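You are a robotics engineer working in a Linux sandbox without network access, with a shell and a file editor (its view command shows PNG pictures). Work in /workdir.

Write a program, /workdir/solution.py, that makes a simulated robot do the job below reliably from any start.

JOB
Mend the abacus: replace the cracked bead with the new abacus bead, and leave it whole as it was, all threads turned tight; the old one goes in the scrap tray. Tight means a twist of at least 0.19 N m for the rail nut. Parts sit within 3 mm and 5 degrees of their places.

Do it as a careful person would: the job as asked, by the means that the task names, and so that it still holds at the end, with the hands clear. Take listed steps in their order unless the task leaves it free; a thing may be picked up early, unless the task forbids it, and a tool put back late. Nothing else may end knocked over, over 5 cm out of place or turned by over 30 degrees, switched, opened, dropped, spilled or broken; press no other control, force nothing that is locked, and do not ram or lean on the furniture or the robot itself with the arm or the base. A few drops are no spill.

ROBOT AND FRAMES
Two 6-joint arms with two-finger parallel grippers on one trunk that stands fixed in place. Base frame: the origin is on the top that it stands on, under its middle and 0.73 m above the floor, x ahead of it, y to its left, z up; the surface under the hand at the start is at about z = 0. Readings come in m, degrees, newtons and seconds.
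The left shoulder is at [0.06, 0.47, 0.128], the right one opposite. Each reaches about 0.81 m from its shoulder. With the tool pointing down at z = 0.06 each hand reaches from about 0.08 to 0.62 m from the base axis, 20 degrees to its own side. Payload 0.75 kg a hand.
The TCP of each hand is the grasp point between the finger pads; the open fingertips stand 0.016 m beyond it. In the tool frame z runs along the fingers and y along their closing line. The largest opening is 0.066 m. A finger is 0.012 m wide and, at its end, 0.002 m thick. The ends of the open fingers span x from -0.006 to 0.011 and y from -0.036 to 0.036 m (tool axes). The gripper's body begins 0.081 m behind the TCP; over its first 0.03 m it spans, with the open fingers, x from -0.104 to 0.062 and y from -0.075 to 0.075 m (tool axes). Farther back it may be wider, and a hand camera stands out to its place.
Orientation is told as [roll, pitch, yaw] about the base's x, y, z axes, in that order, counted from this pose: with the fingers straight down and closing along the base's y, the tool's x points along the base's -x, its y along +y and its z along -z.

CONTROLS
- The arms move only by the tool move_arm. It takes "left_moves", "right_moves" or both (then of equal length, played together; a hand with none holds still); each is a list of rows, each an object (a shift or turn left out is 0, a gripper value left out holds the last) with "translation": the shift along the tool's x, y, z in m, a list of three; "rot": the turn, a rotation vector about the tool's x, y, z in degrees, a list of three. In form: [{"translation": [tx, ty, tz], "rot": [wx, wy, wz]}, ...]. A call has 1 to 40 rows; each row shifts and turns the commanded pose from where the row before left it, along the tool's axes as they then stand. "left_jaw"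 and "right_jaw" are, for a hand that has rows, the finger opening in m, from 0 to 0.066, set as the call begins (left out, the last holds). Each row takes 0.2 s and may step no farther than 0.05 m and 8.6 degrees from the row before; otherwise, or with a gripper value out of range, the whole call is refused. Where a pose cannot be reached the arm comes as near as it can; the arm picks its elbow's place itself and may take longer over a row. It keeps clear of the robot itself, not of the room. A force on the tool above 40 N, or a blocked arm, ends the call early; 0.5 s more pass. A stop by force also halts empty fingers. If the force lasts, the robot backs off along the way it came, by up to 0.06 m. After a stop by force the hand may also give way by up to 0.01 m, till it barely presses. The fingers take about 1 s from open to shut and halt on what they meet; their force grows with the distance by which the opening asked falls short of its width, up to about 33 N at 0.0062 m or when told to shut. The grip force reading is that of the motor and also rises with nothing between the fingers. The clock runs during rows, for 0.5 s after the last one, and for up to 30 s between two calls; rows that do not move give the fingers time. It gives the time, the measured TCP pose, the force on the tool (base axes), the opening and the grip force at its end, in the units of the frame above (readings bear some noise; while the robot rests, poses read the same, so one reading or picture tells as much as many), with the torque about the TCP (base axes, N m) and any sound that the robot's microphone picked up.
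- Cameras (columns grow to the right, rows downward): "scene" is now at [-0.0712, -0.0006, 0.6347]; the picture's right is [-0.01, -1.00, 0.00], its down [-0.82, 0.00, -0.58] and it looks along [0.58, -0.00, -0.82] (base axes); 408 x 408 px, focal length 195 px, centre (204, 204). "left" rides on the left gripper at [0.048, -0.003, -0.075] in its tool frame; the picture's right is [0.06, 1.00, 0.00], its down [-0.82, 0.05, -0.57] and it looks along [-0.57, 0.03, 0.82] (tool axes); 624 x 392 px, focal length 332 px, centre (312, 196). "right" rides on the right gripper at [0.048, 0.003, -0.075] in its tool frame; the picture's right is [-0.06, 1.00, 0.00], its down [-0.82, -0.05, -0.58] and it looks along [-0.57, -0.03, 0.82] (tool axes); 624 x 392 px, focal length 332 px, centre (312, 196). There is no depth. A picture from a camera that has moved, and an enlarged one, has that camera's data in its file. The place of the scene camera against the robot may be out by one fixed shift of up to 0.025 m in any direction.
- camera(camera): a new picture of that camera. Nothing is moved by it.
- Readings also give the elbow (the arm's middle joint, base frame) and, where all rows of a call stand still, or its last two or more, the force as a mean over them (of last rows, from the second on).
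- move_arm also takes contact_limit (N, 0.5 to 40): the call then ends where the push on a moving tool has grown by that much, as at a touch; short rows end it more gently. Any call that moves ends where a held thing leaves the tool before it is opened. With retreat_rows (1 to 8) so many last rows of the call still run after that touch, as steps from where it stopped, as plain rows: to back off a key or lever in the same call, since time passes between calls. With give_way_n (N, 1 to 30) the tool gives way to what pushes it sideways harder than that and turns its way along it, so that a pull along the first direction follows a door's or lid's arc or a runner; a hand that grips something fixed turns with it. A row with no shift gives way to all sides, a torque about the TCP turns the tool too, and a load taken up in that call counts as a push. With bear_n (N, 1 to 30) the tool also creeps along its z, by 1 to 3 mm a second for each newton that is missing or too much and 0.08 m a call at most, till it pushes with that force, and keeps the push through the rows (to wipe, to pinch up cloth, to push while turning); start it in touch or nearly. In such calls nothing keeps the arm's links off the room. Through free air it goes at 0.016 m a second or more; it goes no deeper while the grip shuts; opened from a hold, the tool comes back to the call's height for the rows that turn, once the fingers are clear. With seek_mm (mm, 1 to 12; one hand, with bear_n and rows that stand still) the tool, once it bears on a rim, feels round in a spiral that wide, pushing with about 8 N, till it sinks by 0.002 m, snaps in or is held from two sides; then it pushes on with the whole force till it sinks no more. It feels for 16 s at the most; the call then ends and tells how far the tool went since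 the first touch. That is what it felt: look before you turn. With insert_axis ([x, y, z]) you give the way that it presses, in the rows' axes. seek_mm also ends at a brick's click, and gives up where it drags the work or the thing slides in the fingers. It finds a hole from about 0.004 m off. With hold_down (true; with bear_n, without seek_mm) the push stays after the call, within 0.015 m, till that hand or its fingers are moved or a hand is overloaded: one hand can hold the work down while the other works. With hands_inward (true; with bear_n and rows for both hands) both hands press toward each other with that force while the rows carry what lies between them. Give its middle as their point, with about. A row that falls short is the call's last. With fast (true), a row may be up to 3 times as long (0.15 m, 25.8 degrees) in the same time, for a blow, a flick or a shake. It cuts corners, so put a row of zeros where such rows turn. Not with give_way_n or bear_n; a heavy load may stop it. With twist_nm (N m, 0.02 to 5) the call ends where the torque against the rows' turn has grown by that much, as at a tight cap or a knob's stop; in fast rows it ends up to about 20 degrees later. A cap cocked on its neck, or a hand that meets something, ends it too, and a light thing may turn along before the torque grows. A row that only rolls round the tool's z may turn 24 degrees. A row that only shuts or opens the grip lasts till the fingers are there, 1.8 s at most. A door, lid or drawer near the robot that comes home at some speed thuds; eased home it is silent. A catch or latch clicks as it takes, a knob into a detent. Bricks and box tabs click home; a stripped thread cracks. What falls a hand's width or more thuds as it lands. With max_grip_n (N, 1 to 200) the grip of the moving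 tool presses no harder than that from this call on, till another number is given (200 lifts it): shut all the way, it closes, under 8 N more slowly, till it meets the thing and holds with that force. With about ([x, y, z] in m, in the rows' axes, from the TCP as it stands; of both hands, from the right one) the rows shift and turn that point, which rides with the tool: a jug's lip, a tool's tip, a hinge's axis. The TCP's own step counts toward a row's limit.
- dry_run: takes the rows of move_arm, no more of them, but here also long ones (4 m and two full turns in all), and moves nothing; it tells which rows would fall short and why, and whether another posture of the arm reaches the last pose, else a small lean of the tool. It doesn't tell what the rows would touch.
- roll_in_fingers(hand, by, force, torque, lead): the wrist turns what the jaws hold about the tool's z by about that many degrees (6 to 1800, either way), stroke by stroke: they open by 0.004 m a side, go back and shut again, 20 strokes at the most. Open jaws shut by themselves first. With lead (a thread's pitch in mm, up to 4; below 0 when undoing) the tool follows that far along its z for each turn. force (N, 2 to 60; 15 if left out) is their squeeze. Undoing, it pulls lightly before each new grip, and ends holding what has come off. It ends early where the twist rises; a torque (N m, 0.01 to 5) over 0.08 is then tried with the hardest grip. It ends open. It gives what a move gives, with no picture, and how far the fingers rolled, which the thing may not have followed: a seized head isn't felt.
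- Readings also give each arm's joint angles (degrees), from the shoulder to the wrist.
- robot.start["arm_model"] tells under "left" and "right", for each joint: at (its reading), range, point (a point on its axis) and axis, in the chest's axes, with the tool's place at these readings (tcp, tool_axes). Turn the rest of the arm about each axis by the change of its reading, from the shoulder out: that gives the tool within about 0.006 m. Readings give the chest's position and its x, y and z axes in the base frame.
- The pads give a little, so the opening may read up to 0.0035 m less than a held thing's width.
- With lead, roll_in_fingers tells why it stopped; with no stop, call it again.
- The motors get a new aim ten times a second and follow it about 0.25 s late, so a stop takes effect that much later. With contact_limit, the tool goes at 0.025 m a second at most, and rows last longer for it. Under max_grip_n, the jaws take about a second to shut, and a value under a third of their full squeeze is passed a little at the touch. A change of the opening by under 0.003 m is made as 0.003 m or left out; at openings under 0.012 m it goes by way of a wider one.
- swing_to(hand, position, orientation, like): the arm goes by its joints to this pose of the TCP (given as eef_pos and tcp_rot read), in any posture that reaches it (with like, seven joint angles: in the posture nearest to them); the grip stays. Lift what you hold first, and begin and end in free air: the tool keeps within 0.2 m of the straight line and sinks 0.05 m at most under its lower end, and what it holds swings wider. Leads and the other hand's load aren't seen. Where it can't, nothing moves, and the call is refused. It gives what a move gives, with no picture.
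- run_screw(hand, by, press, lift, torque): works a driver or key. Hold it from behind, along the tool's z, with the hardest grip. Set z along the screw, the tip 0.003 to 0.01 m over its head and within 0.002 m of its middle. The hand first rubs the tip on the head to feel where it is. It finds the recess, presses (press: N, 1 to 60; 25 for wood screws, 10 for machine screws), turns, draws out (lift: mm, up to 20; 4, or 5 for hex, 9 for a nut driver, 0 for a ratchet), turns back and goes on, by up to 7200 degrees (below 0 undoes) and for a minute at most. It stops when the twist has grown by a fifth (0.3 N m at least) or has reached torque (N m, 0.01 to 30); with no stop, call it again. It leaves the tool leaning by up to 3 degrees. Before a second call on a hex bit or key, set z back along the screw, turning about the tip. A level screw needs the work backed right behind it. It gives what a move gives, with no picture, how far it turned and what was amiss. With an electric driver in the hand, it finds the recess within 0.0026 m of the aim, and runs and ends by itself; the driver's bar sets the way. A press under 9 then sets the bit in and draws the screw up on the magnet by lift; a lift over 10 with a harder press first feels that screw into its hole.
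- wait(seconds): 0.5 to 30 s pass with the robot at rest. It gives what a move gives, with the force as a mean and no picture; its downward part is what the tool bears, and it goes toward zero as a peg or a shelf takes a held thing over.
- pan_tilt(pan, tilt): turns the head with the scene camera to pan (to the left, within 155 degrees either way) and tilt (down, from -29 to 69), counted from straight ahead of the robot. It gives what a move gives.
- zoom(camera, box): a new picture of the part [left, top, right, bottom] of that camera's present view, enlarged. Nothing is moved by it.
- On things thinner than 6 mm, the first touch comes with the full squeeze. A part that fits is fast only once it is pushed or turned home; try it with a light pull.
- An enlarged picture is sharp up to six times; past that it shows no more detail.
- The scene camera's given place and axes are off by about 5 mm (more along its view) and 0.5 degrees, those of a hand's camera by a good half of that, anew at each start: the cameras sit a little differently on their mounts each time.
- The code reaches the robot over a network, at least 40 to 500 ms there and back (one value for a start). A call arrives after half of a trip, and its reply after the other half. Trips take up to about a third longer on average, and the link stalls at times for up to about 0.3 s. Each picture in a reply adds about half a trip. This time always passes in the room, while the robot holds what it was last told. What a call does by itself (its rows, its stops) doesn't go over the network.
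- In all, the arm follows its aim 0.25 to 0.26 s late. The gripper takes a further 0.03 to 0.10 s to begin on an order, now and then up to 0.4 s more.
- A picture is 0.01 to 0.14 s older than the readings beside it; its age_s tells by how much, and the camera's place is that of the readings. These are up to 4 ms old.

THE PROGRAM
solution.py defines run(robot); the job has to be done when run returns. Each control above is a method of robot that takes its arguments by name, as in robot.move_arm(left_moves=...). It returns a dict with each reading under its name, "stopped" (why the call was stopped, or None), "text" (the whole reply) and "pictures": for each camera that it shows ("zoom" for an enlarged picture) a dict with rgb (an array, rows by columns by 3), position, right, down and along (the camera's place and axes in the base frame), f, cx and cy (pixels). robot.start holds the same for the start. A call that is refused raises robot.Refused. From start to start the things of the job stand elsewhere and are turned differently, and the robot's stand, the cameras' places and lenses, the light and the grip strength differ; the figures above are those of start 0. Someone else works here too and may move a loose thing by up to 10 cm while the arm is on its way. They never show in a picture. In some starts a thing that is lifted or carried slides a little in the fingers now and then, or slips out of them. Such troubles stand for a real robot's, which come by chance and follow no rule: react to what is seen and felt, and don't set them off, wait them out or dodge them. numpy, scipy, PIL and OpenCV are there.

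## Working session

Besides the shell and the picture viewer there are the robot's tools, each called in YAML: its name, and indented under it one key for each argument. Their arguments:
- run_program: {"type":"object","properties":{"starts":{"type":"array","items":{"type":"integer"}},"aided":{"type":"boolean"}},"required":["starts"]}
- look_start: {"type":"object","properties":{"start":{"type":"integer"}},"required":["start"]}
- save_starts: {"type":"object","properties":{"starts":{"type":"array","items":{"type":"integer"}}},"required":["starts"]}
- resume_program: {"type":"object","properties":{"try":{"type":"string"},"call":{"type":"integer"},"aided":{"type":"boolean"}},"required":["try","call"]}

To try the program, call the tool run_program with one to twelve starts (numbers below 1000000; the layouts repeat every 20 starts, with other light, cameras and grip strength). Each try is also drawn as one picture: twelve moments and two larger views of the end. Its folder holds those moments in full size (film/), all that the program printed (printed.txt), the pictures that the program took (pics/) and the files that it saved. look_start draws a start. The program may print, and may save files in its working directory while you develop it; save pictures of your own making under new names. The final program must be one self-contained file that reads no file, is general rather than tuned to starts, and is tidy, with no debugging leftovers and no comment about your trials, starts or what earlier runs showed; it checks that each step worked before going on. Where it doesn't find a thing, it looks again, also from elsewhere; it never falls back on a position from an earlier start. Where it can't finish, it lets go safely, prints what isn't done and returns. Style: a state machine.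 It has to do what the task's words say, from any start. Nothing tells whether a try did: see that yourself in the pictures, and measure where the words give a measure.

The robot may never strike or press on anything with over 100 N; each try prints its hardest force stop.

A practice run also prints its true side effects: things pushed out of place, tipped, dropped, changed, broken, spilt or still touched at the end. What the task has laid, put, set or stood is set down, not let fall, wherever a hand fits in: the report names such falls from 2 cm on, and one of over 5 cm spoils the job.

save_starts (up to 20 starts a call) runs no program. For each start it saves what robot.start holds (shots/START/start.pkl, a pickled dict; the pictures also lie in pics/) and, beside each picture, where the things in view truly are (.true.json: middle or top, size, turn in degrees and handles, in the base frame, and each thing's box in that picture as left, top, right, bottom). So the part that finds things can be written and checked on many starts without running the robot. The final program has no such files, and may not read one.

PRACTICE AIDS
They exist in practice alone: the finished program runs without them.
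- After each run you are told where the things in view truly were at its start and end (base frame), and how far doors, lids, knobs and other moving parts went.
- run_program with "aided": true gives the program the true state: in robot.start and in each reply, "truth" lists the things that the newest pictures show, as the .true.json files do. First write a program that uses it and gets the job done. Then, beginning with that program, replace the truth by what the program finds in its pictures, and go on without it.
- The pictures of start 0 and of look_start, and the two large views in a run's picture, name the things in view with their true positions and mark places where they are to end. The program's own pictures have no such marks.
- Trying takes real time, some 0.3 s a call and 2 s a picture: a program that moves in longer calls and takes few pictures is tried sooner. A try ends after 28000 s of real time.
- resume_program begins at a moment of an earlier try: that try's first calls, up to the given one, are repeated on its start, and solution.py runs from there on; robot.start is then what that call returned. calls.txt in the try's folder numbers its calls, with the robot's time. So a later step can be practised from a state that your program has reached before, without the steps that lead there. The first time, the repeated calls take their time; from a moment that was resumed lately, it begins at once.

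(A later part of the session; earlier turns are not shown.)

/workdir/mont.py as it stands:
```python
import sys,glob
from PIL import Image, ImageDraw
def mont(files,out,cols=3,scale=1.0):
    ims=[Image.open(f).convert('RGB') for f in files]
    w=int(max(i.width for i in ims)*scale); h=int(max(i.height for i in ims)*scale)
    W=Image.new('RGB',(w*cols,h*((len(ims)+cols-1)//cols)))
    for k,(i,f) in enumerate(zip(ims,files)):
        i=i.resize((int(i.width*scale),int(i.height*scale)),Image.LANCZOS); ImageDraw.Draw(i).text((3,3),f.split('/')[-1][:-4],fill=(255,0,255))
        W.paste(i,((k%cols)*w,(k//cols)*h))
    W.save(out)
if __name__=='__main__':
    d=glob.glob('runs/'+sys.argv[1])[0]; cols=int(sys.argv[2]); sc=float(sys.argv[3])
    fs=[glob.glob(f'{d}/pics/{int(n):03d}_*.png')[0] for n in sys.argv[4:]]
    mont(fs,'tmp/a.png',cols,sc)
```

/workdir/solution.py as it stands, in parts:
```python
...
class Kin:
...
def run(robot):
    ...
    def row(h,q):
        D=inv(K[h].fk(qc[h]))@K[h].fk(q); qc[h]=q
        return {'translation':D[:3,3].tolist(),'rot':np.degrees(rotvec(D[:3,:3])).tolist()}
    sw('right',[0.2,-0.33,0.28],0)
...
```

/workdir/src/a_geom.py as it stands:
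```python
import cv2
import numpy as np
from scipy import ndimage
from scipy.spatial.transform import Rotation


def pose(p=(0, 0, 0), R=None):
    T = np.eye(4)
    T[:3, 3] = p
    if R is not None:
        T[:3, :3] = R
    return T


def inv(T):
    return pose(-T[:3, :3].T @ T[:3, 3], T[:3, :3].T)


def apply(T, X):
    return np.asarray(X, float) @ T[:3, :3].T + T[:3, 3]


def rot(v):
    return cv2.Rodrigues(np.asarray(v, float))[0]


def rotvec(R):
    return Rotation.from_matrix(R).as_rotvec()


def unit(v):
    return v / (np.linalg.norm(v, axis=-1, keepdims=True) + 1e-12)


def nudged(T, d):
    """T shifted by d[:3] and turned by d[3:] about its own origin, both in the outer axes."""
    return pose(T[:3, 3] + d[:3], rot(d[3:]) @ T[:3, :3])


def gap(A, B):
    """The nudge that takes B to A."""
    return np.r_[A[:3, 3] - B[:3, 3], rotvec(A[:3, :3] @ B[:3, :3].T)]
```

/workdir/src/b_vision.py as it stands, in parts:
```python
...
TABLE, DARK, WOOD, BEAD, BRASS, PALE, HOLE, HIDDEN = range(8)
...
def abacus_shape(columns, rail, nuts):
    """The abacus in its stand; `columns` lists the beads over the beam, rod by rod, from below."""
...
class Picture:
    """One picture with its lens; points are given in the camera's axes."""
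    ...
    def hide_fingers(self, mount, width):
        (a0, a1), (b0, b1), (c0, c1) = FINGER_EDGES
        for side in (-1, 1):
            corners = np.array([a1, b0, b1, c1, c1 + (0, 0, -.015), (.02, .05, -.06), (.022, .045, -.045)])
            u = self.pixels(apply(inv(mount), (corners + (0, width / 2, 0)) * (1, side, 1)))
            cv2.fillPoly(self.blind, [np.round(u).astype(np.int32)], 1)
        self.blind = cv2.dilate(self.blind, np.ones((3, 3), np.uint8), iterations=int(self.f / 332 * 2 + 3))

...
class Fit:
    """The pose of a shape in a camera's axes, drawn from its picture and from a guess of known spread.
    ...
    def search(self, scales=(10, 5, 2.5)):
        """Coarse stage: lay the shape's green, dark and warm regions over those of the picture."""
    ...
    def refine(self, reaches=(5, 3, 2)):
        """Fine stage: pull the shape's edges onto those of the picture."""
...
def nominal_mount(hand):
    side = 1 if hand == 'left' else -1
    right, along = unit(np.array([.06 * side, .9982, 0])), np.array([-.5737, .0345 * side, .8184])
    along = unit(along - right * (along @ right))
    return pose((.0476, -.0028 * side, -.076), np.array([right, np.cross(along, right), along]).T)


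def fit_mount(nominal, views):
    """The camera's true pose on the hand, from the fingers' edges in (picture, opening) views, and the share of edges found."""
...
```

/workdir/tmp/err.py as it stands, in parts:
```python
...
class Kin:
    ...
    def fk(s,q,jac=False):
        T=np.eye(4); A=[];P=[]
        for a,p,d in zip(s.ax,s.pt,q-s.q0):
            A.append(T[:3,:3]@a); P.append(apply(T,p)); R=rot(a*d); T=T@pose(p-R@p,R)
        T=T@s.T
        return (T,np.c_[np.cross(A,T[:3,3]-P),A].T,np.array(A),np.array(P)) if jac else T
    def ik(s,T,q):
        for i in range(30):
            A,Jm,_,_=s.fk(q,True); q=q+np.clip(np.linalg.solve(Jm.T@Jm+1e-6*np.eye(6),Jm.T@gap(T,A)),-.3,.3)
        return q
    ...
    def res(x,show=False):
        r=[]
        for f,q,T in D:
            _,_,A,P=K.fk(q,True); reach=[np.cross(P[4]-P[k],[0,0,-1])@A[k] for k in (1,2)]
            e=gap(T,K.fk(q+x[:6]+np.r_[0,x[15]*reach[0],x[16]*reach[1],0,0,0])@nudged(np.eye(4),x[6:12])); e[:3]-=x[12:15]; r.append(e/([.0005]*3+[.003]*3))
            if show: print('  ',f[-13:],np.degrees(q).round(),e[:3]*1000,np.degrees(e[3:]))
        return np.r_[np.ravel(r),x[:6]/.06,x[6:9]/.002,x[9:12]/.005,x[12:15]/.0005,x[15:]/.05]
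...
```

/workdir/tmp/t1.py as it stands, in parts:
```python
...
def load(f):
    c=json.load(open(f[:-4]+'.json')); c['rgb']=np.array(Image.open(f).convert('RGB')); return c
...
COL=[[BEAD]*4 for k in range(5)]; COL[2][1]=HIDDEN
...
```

View /workdir/start0/pics/000_scene.png

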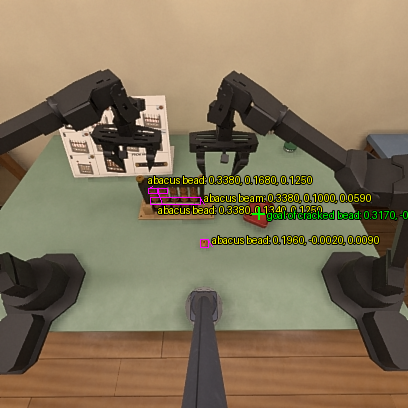

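```bash
cd /workdir; ls runs; ls runs/005_start0/pics | head -80; cat tmp/fr.py; cat tmp/dims.py; python3 -c "
import pickle
st=pickle.load(open('shots/0/start.pkl','rb'))
print(st.keys()); print(st['arm_model']); print(st['text'])
"; cat shots/0/pics/000_scene.true.json | head -c 3000
```

```text
002_start0
003_start0
004_start0
004_start3
004_start4
005_start0
005_start12
005_start3
005_start4
005_start6
005_start9
006_start0
006_start13
006_start3
000_left.json
000_left.png
000_right.json
000_right.png
000_scene.json
000_scene.png
007_left.json
007_left.png
008_right.json
008_right.png
011_left.json
011_left.png
012_right.json
012_right.png
014_left.json
014_left.png
015_right.json
015_right.png
017_left.json
017_left.png
019_right.json
019_right.png
021_left.json
021_left.png
022_right.json
022_right.png
027_left.json
027_left.png
029_zoom.json
029_zoom.png
030_zoom.json
030_zoom.png
033_left.json
033_left.png
035_left.json
035_left.png
037_left.json
037_left.png
040_left.json
040_left.png
exec(open('tmp/err.py').read().split("if __name__=='__main__':\n  fits")[0])
R0=np.diag([-1.,1,-1])
def rp(r,h): return pose(r[h+'_eef_pos'], Rotation.from_euler('xyz',r[h+'_tcp_rot'],degrees=True).as_matrix()@R0)
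D={}
for s in (0,3,13):
    st=pickle.load(open(f'shots/{s}/start.pkl','rb')); B,L,am=pickle.load(open(f'runs/006_start{s}/log.pkl','rb'))
    for h in ('left','right'):
        K=Kin(st,h); rows=[]
        for kind,n,qc,r in L:
            if r is None: continue
            q=K.ik(rp(r,h),qc[h]); rows.append(np.r_[n,r['time_s'],np.degrees(qc[h]),np.degrees(q)])
        D[s,h]=np.array(rows)
pickle.dump(D,open('tmp/fr.pkl','wb'))
# panels: lag vs movement
W=np.full((6*260,6*330,3),255,np.uint8)
for i,(k,A) in enumerate(D.items()):
    for j in range(6):
        o=np.array([j*330+165,i*260+130]); cv2.line(W,(o[0]-150,o[1]),(o[0]+150,o[1]),(200,200,200)); cv2.line(W,(o[0],o[1]-120),(o[0],o[1]+120),(200,200,200))
        cv2.putText(W,f'{k} J{j+1}',(o[0]-150,o[1]-110),0,.4,(0,0,0))
        for t in range(1,len(A)):
            dq=A[t,8+j]-A[t-1,8+j]; lag=A[t,2+j]-A[t,8+j]
            if t==66: continue
            c=(0,160,0) if A[t,0]==0 else ((255,0,0) if t<66 else (0,0,255))
            cv2.circle(W,(int(o[0]+np.clip(dq,-2,2)*75),int(o[1]-lag*(60 if j in(1,2) else 130))),2,c,-1 if A[t,0]!=3 else 1)
Image.fromarray(W).save('tmp/a.png')
exec(open('tmp/t1.py').read().split("if __name__")[0])
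from scipy.spatial import cKDTree
def adjust(items,free,iters=4,sig=.001):
    # items: [pic, shapefn, T]
    D0=dict(DIM)
    for it in range(iters):
        H=np.eye(len(free))/sig**2; b=-np.array([DIM[k]-D0[k] for k in free])/sig**2; sh=[]
        for item in items:
            pic,fn,T=item[:3]; oth=item[3] if len(item)>3 else ()
            F=Fit(pic,fn(),T,[.005]*3+[.05]*3,others=oth,creases=True).refine((4,3) if pic.f<500 else (10,6,3)); item[2]=F.T; sh.append(F.share)
            P,n,found,trust,good=F.debug
            # recompute structure at final pose
            eye=inv(F.T)[:3,3]; P,n,con=F.visible_edges(4); u=pic.pixels(apply(F.T,P)); reach=3 if pic.f<500 else 8
            miss,st=pic.edges(u,n,con,reach); w=np.clip((st-2)/8,0,1)/(1+(miss/(.3*reach))**2)
            P0,_=F.shape.outline(eye,4/pic.f); idx=cKDTree(P0).query(P)[1]; Jd=np.zeros((len(P),len(free)))
            for j,k in enumerate(free):
                for e in (1e-8,-1e-8):
                    DIM[k]+=e; P1,_=fn().outline(eye,4/pic.f); DIM[k]-=e
                    if len(P1)==len(P0):
                        Jd[:,j]=np.clip(((pic.pixels(apply(F.T,P1[idx]))-u)*n).sum(1)/e,-3e4,3e4); break
            Jp=(F.rates(apply(F.T,P))*n[...,None]).sum(1)
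            A=(Jp.T*w)@Jp+np.eye(6)*1e-3; Bm=(Jp.T*w)@Jd; K=np.linalg.solve(A,Bm)
            H+=(Jd.T*w)@Jd-Bm.T@K; b+=(Jd.T*w)@miss-K.T@((Jp.T*w)@miss); item[4:]=[F] if len(item)>3 else []
        d=np.linalg.solve(H,b)
        for k,v in zip(free,d): DIM[k]+=v
        print(it,np.mean(sh))
    sd=np.sqrt(np.diag(np.linalg.inv(H)))
    print({k:(round(float(DIM[k])*1000,2),round(float(s)*1000,2)) for k,s in zip(free,sd)})
if __name__=='__main__':
    items=[]
    fn=lambda:abacus_shape(COL,True,(-1,1))
    for f,h,M,T,sh,cnt,A in pickle.load(open('tmp/fits.pkl','rb')):
        if cnt>170:
            pic=Picture(load(f)); pic.hide_fingers(M,.066); items.append([pic,fn,T])
            if f.endswith('005_start0/pics/027_left.png'):
                for z in ('029','030'):
                    p2=Picture(load(f.replace('027_left',z+'_zoom')),pic.table); p2.hide_fingers(M,.066); items.append([p2,fn,T])
            if f.endswith('005_start0/pics/000_left.png'):
                for z in ('002','003'):
                    p2=Picture(load('runs/002_start0/pics/'+z+'_zoom.png'),pic.table); p2.hide_fingers(M,.066); items.append([p2,fn,T@np.eye(4)]); items[-1][2]=inv(p2.told)@pic.told@T
    free='board_x board_y board_z block_x block_y0 block_y1 block_z post_y frame_y frame_x bead_r bead_flat bead_band rod_r rail_hole nut_r nut_top nut_boss nut_neck nut_cham nut_hole nut_h rail_z beam_z'.split()
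    adjust(items,free)
    ims=[]
    for it in items:
        if it[0].f>500: ims.append(draw(it[0],[Fit(it[0],fn(),it[2],[.005]*3+[.05]*3,creases=True).refine((3,))]))
    tile(ims,2)
dict_keys(['stopped', 'text', 'time_s', 'left_eef_pos', 'left_tcp_rot', 'left_force', 'left_moment', 'left_width', 'left_gripper_force', 'left_joint angles', 'left_elbow', 'right_eef_pos', 'right_tcp_rot', 'right_force', 'right_moment', 'right_width', 'right_gripper_force', 'right_joint angles', 'right_elbow', 'chest position', 'chest axes', 'head pan, tilt', 'pictures', 'arm_model'])
{'left': {'at': [49.93, 5.56, 0.0, 77.15, 0.1, 98.5, 49.71], 'range': [[-175.0, 175.0], [-104.0, 70.0], [0.0, 0.0], [2.0, 178.0], [-175.0, 175.0], [-105.0, 126.0], [-175.0, 175.0]], 'point': [[0.06, 0.47, -0.048], [0.06, 0.47, 0.0], [0.06, 0.47, 0.0], [0.1169, 0.4024, 0.2928], [0.2446, 0.2506, 0.3182], [0.3084, 0.1747, 0.3309], [0.3069, 0.1762, 0.2262]], 'axis': [[0.0, 0.0, -1.0], [0.7653, 0.6437, 0.0], [0.0, 0.0, 0.0], [0.7653, 0.6437, 0.0], [-0.6385, 0.7591, -0.1268], [0.7654, 0.6435, -0.0017], [0.0149, -0.0152, 0.9998]], 'slides': [False, False, False, False, False, False, False], 'tcp': [0.3055, 0.1777, 0.1312], 'tool_axes': [[-0.9999, 0.0032, 0.0142], [0.0034, 0.9999, 0.0151], [-0.0141, 0.0152, -0.9998]]}, 'right': {'at': [62.36, 31.31, 0.0, 38.45, 0.06, 111.65, 61.75], 'range': [[-175.0, 175.0], [-104.0, 70.0], [0.0, 0.0], [2.0, 178.0], [-175.0, 175.0], [-105.0, 126.0], [-175.0, 175.0]], 'point': [[0.06, -0.47, -0.048], [0.06, -0.47, 0.0], [0.06, -0.47, 0.0], [0.1559, -0.2868, 0.2254], [0.243, -0.1206, 0.2946], [0.2865, -0.0375, 0.3292], [0.2853, -0.0397, 0.2245]], 'axis': [[0.0, 0.0, 1.0], [-0.8858, 0.464, 0.0], [0.0, 0.0, 0.0], [-0.8858, 0.464, 0.0], [0.4353, 0.8311, 0.346], [-0.886, 0.4637, 0.001],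 [-0.0122, -0.0212, -0.9997]], 'slides': [False, False, False, False, False, False, False], 'tcp': [0.2842, -0.0417, 0.1295], 'tool_axes': [[-0.9999, -0.0101, 0.0116], [-0.0103, 0.9997, -0.0211], [-0.0114, -0.0212, -0.9997]]}}
time_s: 0.0
left_eef_pos: [0.3056, 0.1777, 0.2591]
left_tcp_rot: [0.9, 0.8, -0.2]
left_force: [0.2, 0.3, 0.4]
left_moment: [-0.02, -0.03, -0.01]
left_width: 0.0661
left_gripper_force: 0.1
left_joint angles: [49.9, 5.6, 0.0, 77.2, 0.1, 98.5, 49.7]
left_elbow: [0.1169, 0.4019, 0.421]
right_eef_pos: [0.2842, -0.0417, 0.2575]
right_tcp_rot: [-1.2, 0.7, 0.6]
right_force: [-0.1, -0.6, -0.6]
right_moment: [-0.01, -0.02, 0.0]
right_width: 0.0661
right_gripper_force: 0.1
right_joint angles: [62.4, 31.3, 0.0, 38.4, 0.1, 111.6, 61.7]
right_elbow: [0.1563, -0.287, 0.3529]
chest position: [0.0002, 0.0001, 0.1279]
chest axes: [[1.0, 0.0004, 0.0], [-0.0004, 1.0, 0.0], [0.0, 0.0, 1.0]]
head pan, tilt: [-0.4, 54.7]
{"time_s": 0.0, "things": [{"name": "abacus bead", "centre": [0.338, 0.168, 0.033], "size": [0.029, 0.029, 0.017], "yaw": -90.0, "tilt": 0, "foot_top_z": [0.024, 0.041]}, {"name": "abacus bead", "centre": [0.338, 0.134, 0.033], "size": [0.029, 0.029, 0.017], "yaw": -90.0, "tilt": 0, "foot_top_z": [0.024, 0.041]}, {"name": "abacus bead", "centre": [0.338, 0.1, 0.033], "size": [0.029, 0.029, 0.017], "yaw": -90.0, "tilt": 0, "foot_top_z": [0.024, 0.041]}, {"name": "abacus bead", "centre": [0.338, 0.066, 0.033], "size": [0.029, 0.029, 0.017], "yaw": -90.0, "tilt": 0, "foot_top_z": [0.024, 0.041]}, {"name": "abacus bead", "centre": [0.338, 0.032, 0.033], "size": [0.029, 0.029, 0.017], "yaw": -90.0, "tilt": 0, "foot_top_z": [0.024, 0.041]}, {"name": "abacus beam", "centre": [0.338, 0.1, 0.059], "size": [0.175, 0.024, 0.012], "yaw": -90.0, "tilt": 0, "foot_top_z":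 [0.053, 0.065], "box": [150, 197, 200, 204]}, {"name": "abacus bead", "centre": [0.338, 0.168, 0.074], "size": [0.029, 0.029, 0.017], "yaw": -90.0, "tilt": 0, "foot_top_z": [0.065, 0.082]}, {"name": "abacus bead", "centre": [0.338, 0.168, 0.091], "size": [0.029, 0.029, 0.017], "yaw": -90.0, "tilt": 0, "foot_top_z": [0.082, 0.099]}, {"name": "abacus bead", "centre": [0.338, 0.168, 0.108], "size": [0.029, 0.029, 0.017], "yaw": -90.0, "tilt": 0, "foot_top_z": [0.099, 0.116]}, {"name": "abacus bead", "centre": [0.338, 0.168, 0.125], "size": [0.029, 0.029, 0.017], "yaw": -90.0, "tilt": 0, "foot_top_z": [0.116, 0.133], "box": [148, 188, 157, 193]}, {"name": "abacus bead", "centre": [0.338, 0.134, 0.074], "size": [0.029, 0.029, 0.017], "yaw": -90.0, "tilt": 0, "foot_top_z": [0.065, 0.082]}, {"name": "abacus bead", "centre": [0.338, 0.134, 0.091], "size": [0.029, 0.029, 0.017], "yaw": -90.0, "tilt": 0, "foot_top_z": [0.082, 0.099]}, {"name": "abacus bead", "centre": [0.338, 0.134, 0.108], "size": [0.029, 0.029, 0.017], "yaw": -90.0, "tilt": 0, "foot_top_z": [0.099, 0.116]}, {"name": "abacus bead", "centre": [0.338, 0.134, 0.125], "size": [0.029, 0.029, 0.017], "yaw": -90.0, "tilt": 0, "foot_top_z": [0.116, 0.133], "box": [158, 188, 167, 193]}, {"name": "abacus bead", "centre": [0.338, 0.1, 0.074], "size": [0.029, 0.029, 0.017], "yaw": -90.0, "tilt": 0, "foot_top_z": [0.065, 0.082]}, {"name": "abacus bead", "centre": [0.196, -0.002, 0.009], "size": [0.029, 0.029, 0.017], "yaw": 164.0, "tilt": 0, "foot_top_z": [0.0, 0.017], "box": [200, 239, 208, 247]}]}
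```

```bash
cd /workdir; python3 mont.py 005_start0 3 1.0 27 29 30 33 35 37
```

```text
(no output)
```

View /workdir/tmp/a.png

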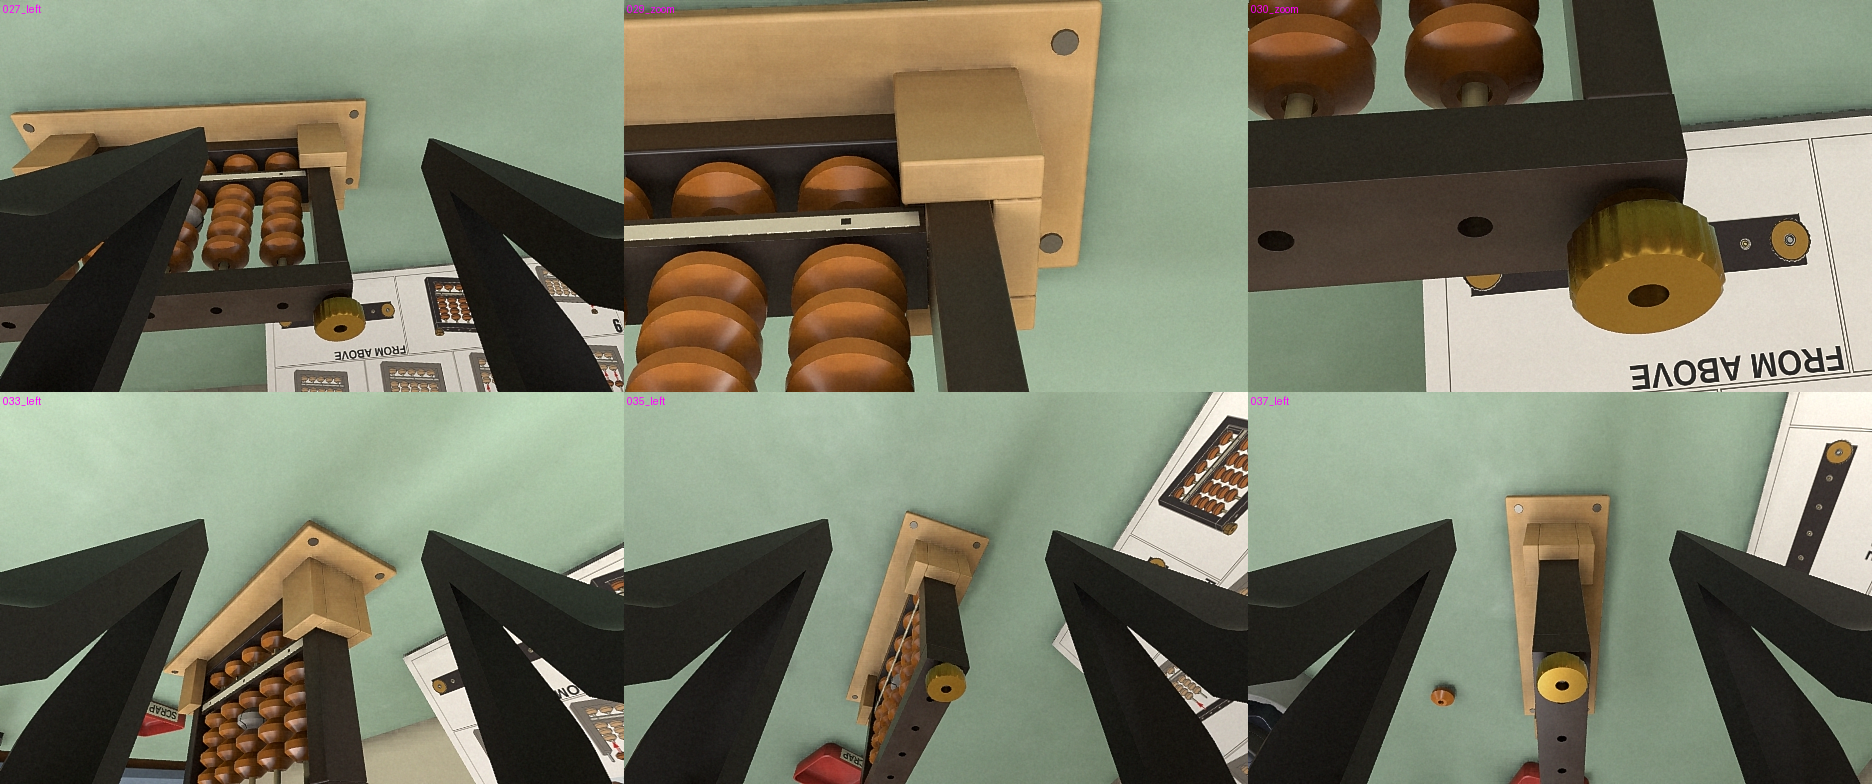

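```bash
cd /workdir; cat > tmp/kp.py <<'E'
exec(open('tmp/err.py').read().split("if __name__=='__main__':\n  fits")[0])
R0=np.diag([-1.,1,-1])
def rp(r,h): return pose(r[h+'_eef_pos'], Rotation.from_euler('xyz',r[h+'_tcp_rot'],degrees=True).as_matrix()@R0)
for s in (0,3,13):
    st=pickle.load(open(f'shots/{s}/start.pkl','rb')); B,L,am=pickle.load(open(f'runs/006_start{s}/log.pkl','rb'))
    for h in ('left','right'):
        K=Kin(st,h); rows=[]
        for kind,n,qc,r in L:
            if r is None: continue
            q=K.ik(rp(r,h),qc[h]); Jm=K.fk(q,True)[1]; tau=Jm.T@np.r_[r[h+'_force'],r[h+'_moment']]
            rows.append(np.r_[qc[h]-q,tau])
        A=np.array(rows)
        for part in (A[1:66],A[67:]):
            o=''
            for j in range(6):
                c=np.polyfit(part[:,j],part[:,6+j],1); res=part[:,6+j]-np.polyval(c,part[:,j]); o+=' | %6.1f %5.2f %.3f'%(c[0],c[1],res.std())
            print(s,h[0],o)
print(L[3][3])
E
python3 tmp/kp.py
cat > tmp/bl.py <<'E'
exec(open('tmp/err.py').read().split("if __name__=='__main__':\n  fits")[0])
for s in (0,3,13):
    d=f'runs/006_start{s}'; st=pickle.load(open(f'shots/{s}/start.pkl','rb')); B,L,am=pickle.load(open(d+'/log.pkl','rb')); A=pose([B[0],B[1],0]); h='left'; K=Kin(st,h)
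    fs=sorted(glob.glob(d+'/pics/*_left.png')); M,sh=fit_mount(nominal_mount(h),[(Picture(load(f)),.066) for f in fs[:3]])
    qcs=[qc[h] for k,n,qc,r in L if k=='cam']
    for f,qc in zip(fs[1:],qcs):
        pic=Picture(load(f)); pic.hide_fingers(M,.066); tool=pic.told@inv(nominal_mount(h)); G=inv(tool@M)@A
        F=Fit(pic,abacus_shape(COL,True,(-1,1)),G,[.005]*3+[.05]*3,pivot=apply(inv(A),pic.told[:3,3])).search().refine()
        g=gap(A@inv(F.T)@inv(M),tool); q=K.ik(tool,qc)
        print(s,'%.2f %4d'%(F.share,F.count),g[:3]*1000,np.degrees(g[3:]),'lag',np.degrees(qc-q))
E
python3 tmp/bl.py
```

```text
0 l  |  -23.0 -0.01 0.180 |  -20.7 -0.24 0.344 |  -87.1 -0.91 0.371 |   -6.4 -0.01 0.101 |   -4.5 -0.12 0.414 |   -4.7  0.00 0.027
0 l  |  -14.6  0.02 0.224 |   -8.6 -0.03 0.482 |  -82.8 -0.75 0.586 |   -0.7  0.01 0.107 |  -32.5  0.02 0.586 |   -3.6  0.00 0.019
0 r  |  -12.8 -0.01 0.132 |  -14.8 -0.00 0.249 |  -77.7 -0.71 0.304 |   -6.8  0.01 0.103 |  -37.9 -0.03 0.265 |   -4.1 -0.01 0.031
0 r  |  -22.4 -0.02 0.234 |  -10.2  0.01 0.385 |  -99.0 -0.88 0.411 |   -0.9 -0.01 0.122 |  -20.3  0.05 0.440 |   -5.3  0.00 0.028
3 l  |   -6.4  0.02 0.129 |  -14.0 -0.03 0.224 |  -68.6 -0.63 0.296 |   -1.2  0.01 0.116 |  -18.2 -0.03 0.282 |   -3.9  0.01 0.026
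3 l  |   -9.7 -0.01 0.177 |  -15.4 -0.11 0.281 |  -87.2 -1.00 0.346 |   -9.0 -0.00 0.113 |  -27.3 -0.06 0.418 |   -5.4 -0.00 0.025
3 r  |   -9.1 -0.01 0.138 |  -23.4 -0.15 0.266 |  -65.8 -0.52 0.345 |  -10.1 -0.02 0.114 |  -21.9 -0.09 0.268 |   -4.5 -0.00 0.033
3 r  |    0.8 -0.01 0.220 |   -8.1 -0.02 0.281 |  -82.6 -0.66 0.494 |   -5.0 -0.01 0.106 |  -13.6 -0.05 0.500 |   -5.1 -0.01 0.031
13 l  |  -16.4  0.01 0.177 |  -23.3 -0.19 0.303 |  -62.8 -0.64 0.370 |  -18.2  0.02 0.124 |  -13.4 -0.05 0.300 |   -5.3  0.01 0.027
13 l  |  -17.8 -0.01 0.229 |  -14.4 -0.08 0.347 |  -64.5 -0.69 0.581 |  -10.8 -0.00 0.125 |  -44.8  0.03 0.368 |   -4.4 -0.00 0.025
13 r  |  -10.2 -0.01 0.148 |   -1.7  0.01 0.226 |  -74.2 -0.66 0.410 |   -8.6 -0.02 0.126 |  -20.2 -0.10 0.370 |   -4.0  0.00 0.032
13 r  |  -16.8 -0.07 0.196 |  -19.4 -0.17 0.408 |  -85.1 -0.61 0.454 |   -8.2 -0.02 0.099 |  -13.8 -0.05 0.429 |   -4.5  0.01 0.027
{'stopped': None, 'time_s': 9.0, 'left_eef_pos': [0.2889, 0.2425, 0.2341], 'left_tcp_rot': [-0.4, 0.9, -90.0], 'left_force': [1.5, -0.6, 0.8], 'left_moment': [0.02, 0.05, -0.05], 'left_width': 0.066, 'left_gripper_force': 0.0, 'left_joint angles': [45.1, -6.4, 0.0, 96.2, -0.4, 91.1, -44.9], 'left_elbow': [0.0779, 0.452, 0.433], 'right_eef_pos': [0.2478, -0.3027, 0.0972], 'right_tcp_rot': [-0.3, 0.7, -1.0], 'right_force': [-0.3, -1.0, -0.3], 'right_moment': [0.04, -0.04, -0.03], 'right_width': 0.066, 'right_gripper_force': 0.2, 'right_joint angles': [41.5, -13.7, 0.0, 130.8, 0.3, 63.6, 42.3], 'right_elbow': [0.0498, -0.4791, 0.434], "left joints allow a turn about the tool's z of": [130.0, -220.0], "right joints allow a turn about the tool's z of": [130.0, -210.0], 'chest position': [0.0003, -0.0, 0.1279], 'chest axes': [[1.0, 0.0, 0.0], [0.0, 1.0, 0.0], [0.0, 0.0, 1.0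]], 'head pan, tilt': [11.6, 63.3], 'pictures': {}}
0 0.84  305 [ 3.52  0.74 -2.61] [ 3.49 -2.34 -3.19] lag [-0.09 -1.36  0.15  0.1  -0.35 -0.31]
0 0.85  312 [ 4.07  0.9  -2.01] [ 3.53 -2.24 -3.19] lag [-0.16 -1.01  0.04 -0.18 -0.1   0.17]
0 0.84  305 [ 3.72  1.08 -1.77] [ 3.55 -2.24 -3.18] lag [ 0.22 -1.65 -0.77  0.2  -0.15  0.1 ]
0 0.82  277 [ 3.8   1.05 -2.14] [ 3.51 -2.27 -3.19] lag [ 0.24 -0.3  -0.75  0.09  0.07 -0.44]
0 0.86  298 [ 3.83  0.84 -2.12] [ 3.45 -2.29 -3.17] lag [ 0.38 -1.2  -0.05 -0.26 -0.14  0.26]
0 0.83  294 [ 3.81  0.82 -2.15] [ 3.51 -2.31 -3.17] lag [-0.17 -1.22 -0.71  0.22  0.19  0.25]
0 0.88  319 [ 3.97  0.93 -2.59] [ 3.37 -2.35 -3.16] lag [ 0.27 -0.93 -0.63  0.08 -0.03  0.22]
0 0.89  324 [ 3.83  1.07 -2.  ] [ 3.47 -2.3  -3.12] lag [-0.14 -1.35 -0.1  -0.11 -0.12  0.14]
0 0.85  312 [ 3.73  1.09 -2.36] [ 3.46 -2.32 -3.17] lag [-0.17 -0.29 -0.27  0.32 -0.02 -0.34]
0 0.84  293 [ 4.04  0.99 -2.12] [ 3.44 -2.33 -3.15] lag [ 0.2  -0.49 -0.5  -0.06 -0.12 -0.22]
0 0.82  222 [ 3.02 -0.13 -3.05] [ 2.98 -2.65 -2.78] lag [ 0.09 -1.64 -0.39  0.05 -0.34  0.18]
0 0.79  215 [ 3.42 -0.05 -2.94] [ 3.02 -2.65 -2.8 ] lag [ 0.14 -0.83 -1.18  0.25  0.01 -0.12]
0 0.82  214 [ 3.47 -0.2  -2.53] [ 3.04 -2.69 -2.79] lag [ 0.16 -1.94 -0.67 -0.   -0.11  0.01]
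0 0.76  204 [ 3.22 -0.24 -2.93] [ 2.98 -2.72 -2.83] lag [-0.27 -0.38 -1.11  0.31  0.03 -0.39]
0 0.81  217 [ 3.42 -0.12 -3.14] [ 2.95 -2.71 -2.84] lag [-0.23 -1.66 -0.13 -0.08 -0.05  0.07]
0 0.81  223 [ 3.12 -0.06 -3.05] [ 2.98 -2.64 -2.81] lag [-0.15 -1.57 -0.21 -0.23 -0.01 -0.01]
0 0.81  223 [ 3.05  0.13 -3.02] [ 2.96 -2.62 -2.87] lag [-0.11 -0.36 -0.18 -0.07  0.02  0.35]
0 0.82  215 [ 3.32 -0.23 -2.48] [ 2.96 -2.62 -2.77] lag [ 0.25 -0.44 -0.98  0.05 -0.13  0.2 ]
0 0.82  216 [ 3.19  0.02 -2.93] [ 3.   -2.72 -2.79] lag [-0.26 -1.69 -0.04  0.01 -0.18  0.1 ]
0 0.81  217 [ 3.2  -0.13 -2.76] [ 2.98 -2.65 -2.8 ] lag [-0.21 -1.25 -0.83  0.15  0.04 -0.12]
3 0.90  309 [-9.85 -3.25  0.56] [-3.65  3.9  -3.96] lag [ 0.49 -0.69 -0.89  0.17  0.12  0.51]
3 0.89  314 [-9.61 -3.19  0.29] [-3.56  3.96 -3.92] lag [-0.07  0.13 -1.36 -0.15  0.14 -0.04]
3 0.88  319 [-9.46 -3.18  0.76] [-3.62  4.04 -3.71] lag [-0.29  0.15 -0.19  0.29 -0.04 -0.16]
3 0.88  319 [-9.6  -3.25  0.36] [-3.71  3.99 -3.71] lag [-0.25 -0.58 -0.34  0.16 -0.15  0.7 ]
3 0.89  314 [-9.58 -3.39  0.66] [-3.59  3.86 -3.86] lag [ 0.6  -0.82 -0.41 -0.22 -0.04  0.53]
3 0.89  309 [-9.63 -3.22  0.47] [-3.54  3.9  -3.92] lag [ 0.35 -0.02 -0.99  0.06  0.15 -0.22]
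3 0.89  311 [-9.76 -3.25  0.17] [-3.57  3.97 -3.95] lag [-0.19 -0.87 -0.44  0.13 -0.22 -0.06]
3 0.88  313 [-10.    -3.05   0.53] [-3.57  4.13 -3.77] lag [ 0.16 -0.06  0.09  0.16 -0.1  -0.29]
3 0.88  314 [-9.89 -2.85  0.67] [-3.41  4.02 -3.89] lag [ 0.48 -0.24 -1.03  0.05  0.04  0.44]
3 0.89  316 [-9.89 -3.12  0.11] [-3.66  4.18 -3.87] lag [ 0.36 -0.64 -0.17 -0.11  0.28  0.65]
3 0.90  216 [-8.77 -1.35  0.8 ] [-2.93  4.23 -3.89] lag [-0.12 -0.06 -0.45 -0.03  0.08  0.7 ]
3 0.90  218 [-8.65 -1.39  0.89] [-2.95  4.26 -3.85] lag [-0.19 -0.4  -0.39  0.12  0.43  0.1 ]
3 0.88  214 [-8.8  -1.31  0.64] [-2.8   4.2  -3.89] lag [ 0.42 -0.95 -1.33 -0.09  0.06  0.68]
3 0.89  221 [-8.97 -1.43  0.84] [-2.92  4.25 -3.9 ] lag [-0.17 -0.84 -0.37  0.22  0.29 -0.32]
3 0.90  219 [-8.71 -1.59  0.86] [-2.98  4.27 -3.88] lag [-0.17 -0.23 -0.68  0.06  0.2  -0.23]
3 0.81  194 [-8.56 -1.34  1.14] [-2.88  4.02 -3.97] lag [-0.12 -0.12 -1.17 -0.1  -0.21  0.62]
3 0.90  220 [-8.73 -1.43  0.9 ] [-2.9   4.24 -3.9 ] lag [ 0.08 -0.44 -0.2   0.15  0.04 -0.05]
3 0.90  224 [-8.71 -1.48  0.75] [-2.9   4.34 -3.79] lag [ 0.04  0.15 -0.35 -0.13  0.01  0.31]
3 0.89  221 [-8.75 -1.31  0.66] [-2.96  4.35 -3.79] lag [-0.21 -0.66 -1.28  0.08 -0.02 -0.29]
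3 0.89  225 [-8.71 -1.58  0.92] [-2.99  4.33 -3.78] lag [-0.35 -0.7  -0.74  0.28  0.26 -0.33]
13 0.90  314 [-7.32 -7.39  0.11] [-5.28  1.09  2.85] lag [ 0.   -1.13 -0.11  0.3  -0.07 -0.35]
13 0.86  285 [-6.96 -7.09  1.  ] [-5.19  1.21  2.7 ] lag [-0.52 -1.16 -1.25  0.23  0.01  0.28]
13 0.88  294 [-7.15 -7.21  1.02] [-5.18  1.13  2.74] lag [-0.35 -0.03 -0.29  0.06  0.01 -0.09]
13 0.88  300 [-7.11 -7.51  0.87] [-5.2   1.17  2.82] lag [ 0.06  0.02 -0.26  0.28  0.2  -0.05]
13 0.87  294 [-7.06 -7.15  0.98] [-5.18  1.17  2.76] lag [ 0.05 -0.8  -1.27 -0.18 -0.2   0.13]
13 0.86  295 [-7.04 -7.23  0.04] [-5.29  1.2   2.7 ] lag [-0.17 -0.36 -1.06  0.05 -0.05  0.17]
13 0.87  292 [-7.18 -7.2   0.66] [-5.19  1.22  2.79] lag [-0.26  0.17 -0.43  0.12 -0.1  -0.14]
13 0.82  283 [-7.46 -7.33  0.28] [-5.28  1.11  2.81] lag [-0.04 -0.91 -0.89  0.11 -0.26  0.04]
13 0.90  308 [-7.25 -7.11  0.68] [-5.2   1.15  2.86] lag [-0.16  0.   -0.09  0.33 -0.31 -0.49]
13 0.87  303 [-7.16 -7.15  0.54] [-5.2   1.12  2.82] lag [-0.17 -1.16 -0.39  0.18  0.14  0.28]
13 0.86  202 [-8.17 -6.67  1.25] [-4.96  1.87  2.68] lag [ 0.06 -1.54 -0.81  0.19 -0.09  0.27]
13 0.87  201 [-7.99 -6.51  1.17] [-5.07  1.82  2.71] lag [-0.24 -0.74 -0.12  0.05  0.08 -0.45]
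13 0.88  207 [-8.01 -6.58  0.65] [-5.02  1.8   2.71] lag [-0.35 -0.74  0.15  0.05 -0.1   0.04]
13 0.86  203 [-7.98 -6.68  0.89] [-5.04  1.8   2.73] lag [-0.1  -0.4  -0.1   0.32 -0.05 -0.14]
13 0.88  209 [-7.94 -6.5   0.66] [-4.97  1.83  2.73] lag [-0.57 -1.04  0.09  0.26 -0.03 -0.2 ]
13 0.87  210 [-7.95 -6.74  0.46] [-4.97  1.9   2.8 ] lag [ 0.14 -0.26 -0.34  0.01  0.25 -0.34]
13 0.87  209 [-7.87 -6.69  0.98] [-4.99  1.85  2.78] lag [-0.45 -1.51 -0.88  0.31 -0.04  0.18]
13 0.88  217 [-8.05 -6.79  0.4 ] [-5.09  1.77  2.78] lag [ 0.06 -0.87 -0.46  0.27  0.26  0.03]
13 0.87  212 [-7.85 -6.66  0.62] [-5.05  1.75  2.77] lag [-0.01 -1.23 -0.82  0.29  0.15  0.37]
13 0.88  213 [-7.96 -6.59  0.46] [-5.06  1.75  2.8 ] lag [ 0.22 -1.32 -1.19  0.28  0.06 -0.25]
```

```bash
cd /workdir
cat > src/c_arm.py <<'E'


# ---------------------------------------------------------------- arms
HANDS = ('left', 'right')
JOINTS = [0, 1, 3, 4, 5, 6]
DOWN = np.diag([-1., 1, -1])
UP = np.array([0, 0, 1.])
FRICTION = np.radians([.25, .58, .52, .19, .17, .35])      # how far a joint trails its aim, either way
SLIP = np.radians([.13, .2, .18, .07, .08, .12])           # how unevenly a joint makes a small step
STRETCH = .592                                             # the farthest that the wrist is sent from the shoulder


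def grasp_pose(p, yaw, pitch=0):
    """Fingers down at p; the camera looks toward `yaw`, and `pitch` swings the fingertips that way."""
    return pose(p, rot(UP * yaw) @ rot((0, -pitch, 0)) @ DOWN)


def heading(T):
    return np.arctan2(-T[0, 1], T[1, 1])


def wrap(angle):
    return (angle + np.pi) % (2 * np.pi) - np.pi


class Chain:
    """The joints of one arm."""

    def __init__(self, model, chest):
        self.axes = unit(np.array(model['axis'])[JOINTS])
        self.points = np.array(model['point'])[JOINTS] + chest
        self.zero = np.radians(model['at'])[JOINTS]
        self.limits = np.radians(model['range'])[JOINTS]
        U, _, V = np.linalg.svd(np.array(model['tool_axes']).T)
        self.tool = pose(model['tcp'] + chest, U @ V)
        self.shoulder = self.points[1]
        self.wrist = apply(inv(self.tool), self.points[4])

    def forward(self, q):
        """The tool's pose, its rates by joint, and the joints' places."""
        T, axes, points = np.eye(4), [], []
        for axis, point, angle in zip(self.axes, self.points, q - self.zero):
            axes.append(T[:3, :3] @ axis)
            points.append(apply(T, point))
            R = rot(axis * angle)
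            T = T @ pose(point - R @ point, R)
        T = T @ self.tool
        return T, np.c_[np.cross(axes, T[:3, 3] - points), axes].T, np.array(points)

    def levers(self, q):
        """How far out from the shoulder and from the elbow the wrist's weight hangs."""
        points = self.forward(q)[2]
        out = np.hypot(*(points[[4, 2]] - self.shoulder)[:, :2].T)
        return np.array([0, out[0], out[0] - out[1], 0, 0, 0])

    def solve(self, T, q, forward=None):
        for _ in range(40):
            now, J = (forward or self.forward)(q)[:2]
            miss = gap(T, now)
            if np.abs(miss).max() < 2e-6:
                break
            change = np.linalg.solve(J.T @ J + 1e-6 * np.eye(6), J.T @ miss)
            q = q + change / max(1, np.abs(change).max() / .3)
        return q

    def stretch(self, T):
        return np.linalg.norm(apply(T, self.wrist) - self.shoulder)

    def azimuth(self, p):
        return np.arctan2(*(np.asarray(p)[:2] - self.shoulder[:2])[::-1])

    def within_reach(self, T):
        """T, leant about the TCP toward the shoulder as far as the arm's length asks."""
        a = self.azimuth(T[:3, 3])
        for lean in np.radians(np.arange(0, 50, .25)):
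            leant = nudged(T, np.array([0, 0, 0, np.sin(a), -np.cos(a), 0]) * lean)
            if self.stretch(leant) <= STRETCH:
                break
        return leant


class Belief:
    """A Kalman filter for where the abacus stands and for how each hand truly lies against its readings.

    Per arm it holds six joint offsets, the give of shoulder and elbow under weight, and a rest that fades as the arm moves."""
    REST = np.array([.0012] * 3 + [.004] * 3)

    def __init__(self, x, y, yaw):
        arm = np.r_[np.radians([2, 1.5, 1.5, 3.5, 2, 3.5]), .03, .03, self.REST]
        self.x = np.r_[x, y, yaw, np.zeros(28)]
        self.P = np.diag(np.r_[.015, .015, .04, arm, arm] ** 2)

    @property
    def abacus(self):
        return pose((*self.x[:2], 0), rot(UP * self.x[2]))

    @staticmethod
    def part(arm):
        return 3 + 14 * HANDS.index(arm.hand) + np.arange(14)

    def true(self, arm, q):
        """The true pose of the tool at the read joints q, its rates by joint and its rates by state."""
        x, levers = self.x[self.part(arm)], arm.chain.levers(q)
        T, J, _ = arm.chain.forward(q + x[:6] + levers * np.r_[0, x[6:8], 0, 0, 0])
        H = np.zeros((6, len(self.x)))
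        H[:, self.part(arm)] = np.c_[J, (J * levers)[:, 1:3], np.eye(6)]
        return nudged(T, x[8:]), J, H

    def against_abacus(self, arm):
        """The rates by state of the tool's pose against the abacus, in the abacus's axes."""
        T, _, H = self.true(arm, arm.q)
        H[:2, :2] = -np.eye(2)
        H[:, 2] = -np.r_[np.cross(UP, T[:3, 3] - self.abacus[:3, 3]), UP]
        return np.kron(np.eye(2), self.abacus[:3, :3].T) @ H

    def fade(self, arm, travel):
        keep, rest = np.exp(-travel / 1.2), self.part(arm)[8:]
        self.x[rest] *= keep
        self.P[rest] *= keep
        self.P[:, rest] *= keep
        self.P[rest, rest] += (1 - keep ** 2) * self.REST ** 2

    def learn(self, H, miss, noise):
        gain = self.P @ H.T @ np.linalg.inv(H @ self.P @ H.T + noise)
        self.x += gain @ miss
        self.P -= gain @ H @ self.P
        self.P = (self.P + self.P.T) / 2


class Arm:
    """Moves one hand to true poses, making up for the sag and the friction of its joints."""

    def __init__(self, robot, hand, belief):
        self.robot, self.hand, self.belief = robot, hand, belief
        self.chain = Chain(robot.start['arm_model'][hand], np.array(robot.start['chest position']))
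        self.q = self.chain.zero
        self.read(robot.start)
        self.aim, self.bias, self.way = self.q, np.zeros(6), np.zeros(6)
        self.told_mount = inv(self.chain.forward(self.q)[0]) @ Picture(robot.start['pictures'][hand]).told
        self.mount, self.held = self.told_mount, None

    def locate(self, T, near):
        q = self.chain.solve(T, near)
        self.belief.fade(self, np.linalg.norm(q - self.q))
        self.q = q

    def read(self, reply):
        R = Rotation.from_euler('xyz', reply[self.hand + '_tcp_rot'], degrees=True).as_matrix() @ DOWN
        self.locate(pose(reply[self.hand + '_eef_pos'], R), np.radians(reply[self.hand + '_joint angles'])[JOINTS])
        self.width, self.squeeze = reply[self.hand + '_width'], reply[self.hand + '_gripper_force']
        self.reply = reply
        return reply

    def picture(self):
        pic = Picture(self.robot.camera(camera=self.hand)['pictures'][self.hand])
        self.locate(pic.told @ inv(self.told_mount), self.q)
        pic.hide_fingers(self.mount, self.width)
        return pic

    def true(self, q):
        return self.belief.true(self, q)

    @property
    def T(self):
        return self.true(self.q)[0]

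    @property
    def eye(self):
        return self.T @ self.mount

    def sag(self, q):
        return self.bias + np.radians([0, .6, -.5, 0, 0, 0]) + np.radians([0, -3.6, 0, 0, 0, 0]) * self.chain.levers(q)

    def forget_aim(self):
        self.aim, self.way = self.q + self.sag(self.q), np.zeros(6)

    def send(self, aims, jaw=None, **options):
        """Run through the joint aims; true unless the robot stopped on the way."""
        poses = [self.chain.forward(q)[0] for q in [self.aim] + aims]
        rows = []
        for a, b in zip(poses, poses[1:]):
            d = gap(inv(a) @ b, np.eye(4))
            n = int(max(np.linalg.norm(d[:3]) / .045, np.linalg.norm(d[3:]) / .145)) + 1
            rows += [{'translation': (rot(-d[3:] * k / n) @ d[:3] / n).tolist(), 'rot': np.degrees(d[3:] / n).tolist()} for k in range(n)]
        if jaw is not None:
            options[self.hand + '_jaw'] = float(jaw)
        self.aim = aims[-1]
        for k in range(0, len(rows), 40):
            if self.read(self.robot.move_arm(**{self.hand + '_moves': rows[k:k + 40]}, **options))['stopped']:
                self.forget_aim()
                return False
        return True

    def grip(self, jaw, **options):
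        self.send([self.aim], jaw, **options)

    def follow(self, poses, jaw=None, **options):
        """Pass through true poses that lie close together."""
        q, aims = self.q, []
        slack = np.clip(self.aim - q - self.sag(q), -FRICTION, FRICTION)
        for T in poses:
            before, q = q, self.chain.solve(T, q, self.true)
            slack = np.clip(slack + 6 * (q - before), -FRICTION, FRICTION)
            aims.append(q + self.sag(q) + slack)
        before = self.q
        if not self.send(aims, jaw, **options):
            return False
        sure = (np.abs(slack) > .99 * FRICTION) & (np.abs(self.q - before) > FRICTION)
        self.bias = self.bias + .4 * sure * np.clip(q - self.q, -FRICTION, FRICTION)
        self.way = slack / FRICTION
        return True

    def line(self, T, pace=.02, jaw=None, **options):
        """Go straight to T, at most `pace` in a row."""
        now = self.T
        d = gap(T, now)
        n = int(max(np.linalg.norm(d[:3]) / pace, np.linalg.norm(d[3:]) / .1)) + 1
        return self.follow([nudged(now, d * (k + 1) / n) for k in range(n)], jaw, **options)

    def miss(self, T, point):
        """How far a point of the tool, and the tool's turn, are from what T asks, and the rates of that by joint."""
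        now, J, _ = self.true(self.q)
        offset = now[:3, :3] @ point
        J = np.r_[J[:3] + np.cross(J[3:].T, offset).T, J[3:]]
        return np.r_[apply(T, point) - apply(now, point), gap(T, now)[3:]], J

    def settle(self, T, across=.001, height=.0015, tilt=.02, turn=.02, point=(0, 0, 0), tries=8):
        """Step those joints that bring the tool within the given bounds of T most surely."""
        bounds = np.array([across, across, height, tilt, tilt, turn])
        for k in range(tries + 1):
            miss, J = self.miss(T, point)
            miss, J = miss / bounds, J / bounds[:, None]
            if max(np.hypot(*miss[:2]), abs(miss[2]), np.hypot(*miss[3:5]), abs(miss[5])) <= 1:
                return True
            if k == tries:
                return False
            options = []
            for pick in range(1, 64):
                use = (pick >> np.arange(6)) & 1
                change = np.linalg.solve((J * use).T @ (J * use) + 300 * np.eye(6), (J * use).T @ miss)
                risk = use * SLIP * np.where(change * self.way > 0, .6, 1)
                options.append((((miss - J @ change) ** 2).sum() + ((J * risk) ** 2).sum(), change * use))
            change = min(options, key=lambda option: option[0])[1]
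            way, before = np.sign(change), self.q
            loose = np.abs(way) * (1 - way * self.way)
            if not self.send([self.aim + change + way * FRICTION * np.maximum(.75 * loose, .1)]):
                return False
            moved = (self.q - before) * way > np.minimum(.3 * np.abs(change), np.radians(.06))
            self.way = np.where(way == 0, self.way, np.where(moved, way, .6 * way))
E
cat > build.sh <<'E'
#!/bin/sh
cd /workdir; cat src/a_geom.py src/b_vision.py src/c_arm.py "$@" > solution.py; python3 -m py_compile solution.py
E
chmod +x build.sh
cat > src/x1.py <<'E'

import pickle
np.set_printoptions(precision=2,suppress=True,linewidth=200)
class Lab:
    def __init__(s,robot):
        s.robot=robot; B=[t['centre'] for t in robot.start['truth'] if t['name']=='abacus beam'][0]
        s.belief=Belief(B[0],B[1],0); s.belief.P[:3,:3]=np.diag([.0004,.0004,.001])**2
        s.arms={h:Arm(robot,h,s.belief) for h in HANDS}; s.cols=[[BEAD]*4 for k in range(5)]; s.cols[2][1]=HIDDEN; s.rail=True; s.nuts={-1,1}; s.log=[]
        for h,a in s.arms.items():
            a.mount,sh=fit_mount(a.told_mount,[(Picture(robot.start['pictures'][h]),a.width)])
            s.belief.learn(a.true(a.q)[2][:3],np.zeros(3),np.eye(3)*.006**2)
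    def sight(s,a,pic=None,others=()):
        pic=pic or a.picture(); A=s.belief.abacus; H=s.belief.against_abacus(a)
        spread=1.5*np.sqrt(np.diag(H@s.belief.P@H.T))+np.array([.0015]*3+[.006]*3)
        F=Fit(pic,abacus_shape(s.cols,s.rail,s.nuts),inv(a.eye)@A,spread,others,pivot=apply(inv(A),a.T[:3,3]))
        if spread[:3].max()>.004 or spread[3:].max()>.02: F.search()
        F.refine()
        print('sight %.2f %d'%(F.share,F.count),F.offset[:3]*1000,np.degrees(F.offset[3:]))
        if F.share>.55 and F.count>60: s.belief.learn(H,-F.offset,4*np.linalg.inv(F.information)+np.diag([.0002]*3+[.001]*3)**2)
        s.log.append((a.hand,a.mount,a.width,inv(a.eye)@s.belief.abacus,pic.told))
        return F
    def go(s,a,T,jaw=None,pace=.025,**kw):
        a.line(T,pace,jaw); t=a.reply['time_s']; m0=a.miss(T,(0,0,0))[0]; ok=a.settle(T,**kw); m=a.miss(T,(0,0,0))[0]
        print('go',ok,'%.1fs'%(a.reply['time_s']-t),m0[:3]*1000,m[:3]*1000,np.degrees(m[3:]))
def short(r): return '\n'.join(l for l in r['text'].split('\n') if not l.startswith(('right_','right j','chest','head','left_elbow','left j','truth')))[:900]
def run(robot):
    L=Lab(robot); a=L.arms['left']; b=L.arms['right']; A=L.belief.abacus
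    b.line(grasp_pose((.2,-.3,.27),.5),.04)
    for p,yaw in (((-.06,.02,.24),-.3),((-.03,.12,.24),-1.2),((0,.096,.215),-1.0)):
        L.go(a,A@grasp_pose(p,yaw),across=.003,height=.003); L.sight(a)
    print(np.degrees(L.belief.x[3:11]))
    print(robot.dry_run(left_moves=[{'translation':[0,0,.01]}])['text'])
    print(robot.dry_run(left_moves=[{'translation':[-.5,0,.01]}])['text'])
    T=A@grasp_pose((0,.096,.181),-1.0)
    L.go(a,T,jaw=.04,pace=.01); L.sight(a); L.go(a,T,across=.0006); L.sight(a)
    a.grip(0); print(short(a.reply)); L.sight(a); print('miss',a.miss(T,(0,0,0))[0]*1000)
    L.nuts={-1}
    for k in range(3):
        r=a.read(robot.roll_in_fingers(hand='left',by=-720,lead=-1,force=20)); print(short(r)); print({k:v for k,v in r.items() if not k.startswith(('left','right','chest','text','truth'))})
        pic=a.picture(); L.sight(a,pic); print('miss',a.miss(T,(0,0,0))[0]*1000)
        print([t for t in robot.camera(camera='left')['truth'] if 'nut' in t['name']])
    pickle.dump(L.log,open('log.pkl','wb'))
E
./build.sh src/x1.py
```

```text
(no output)
```

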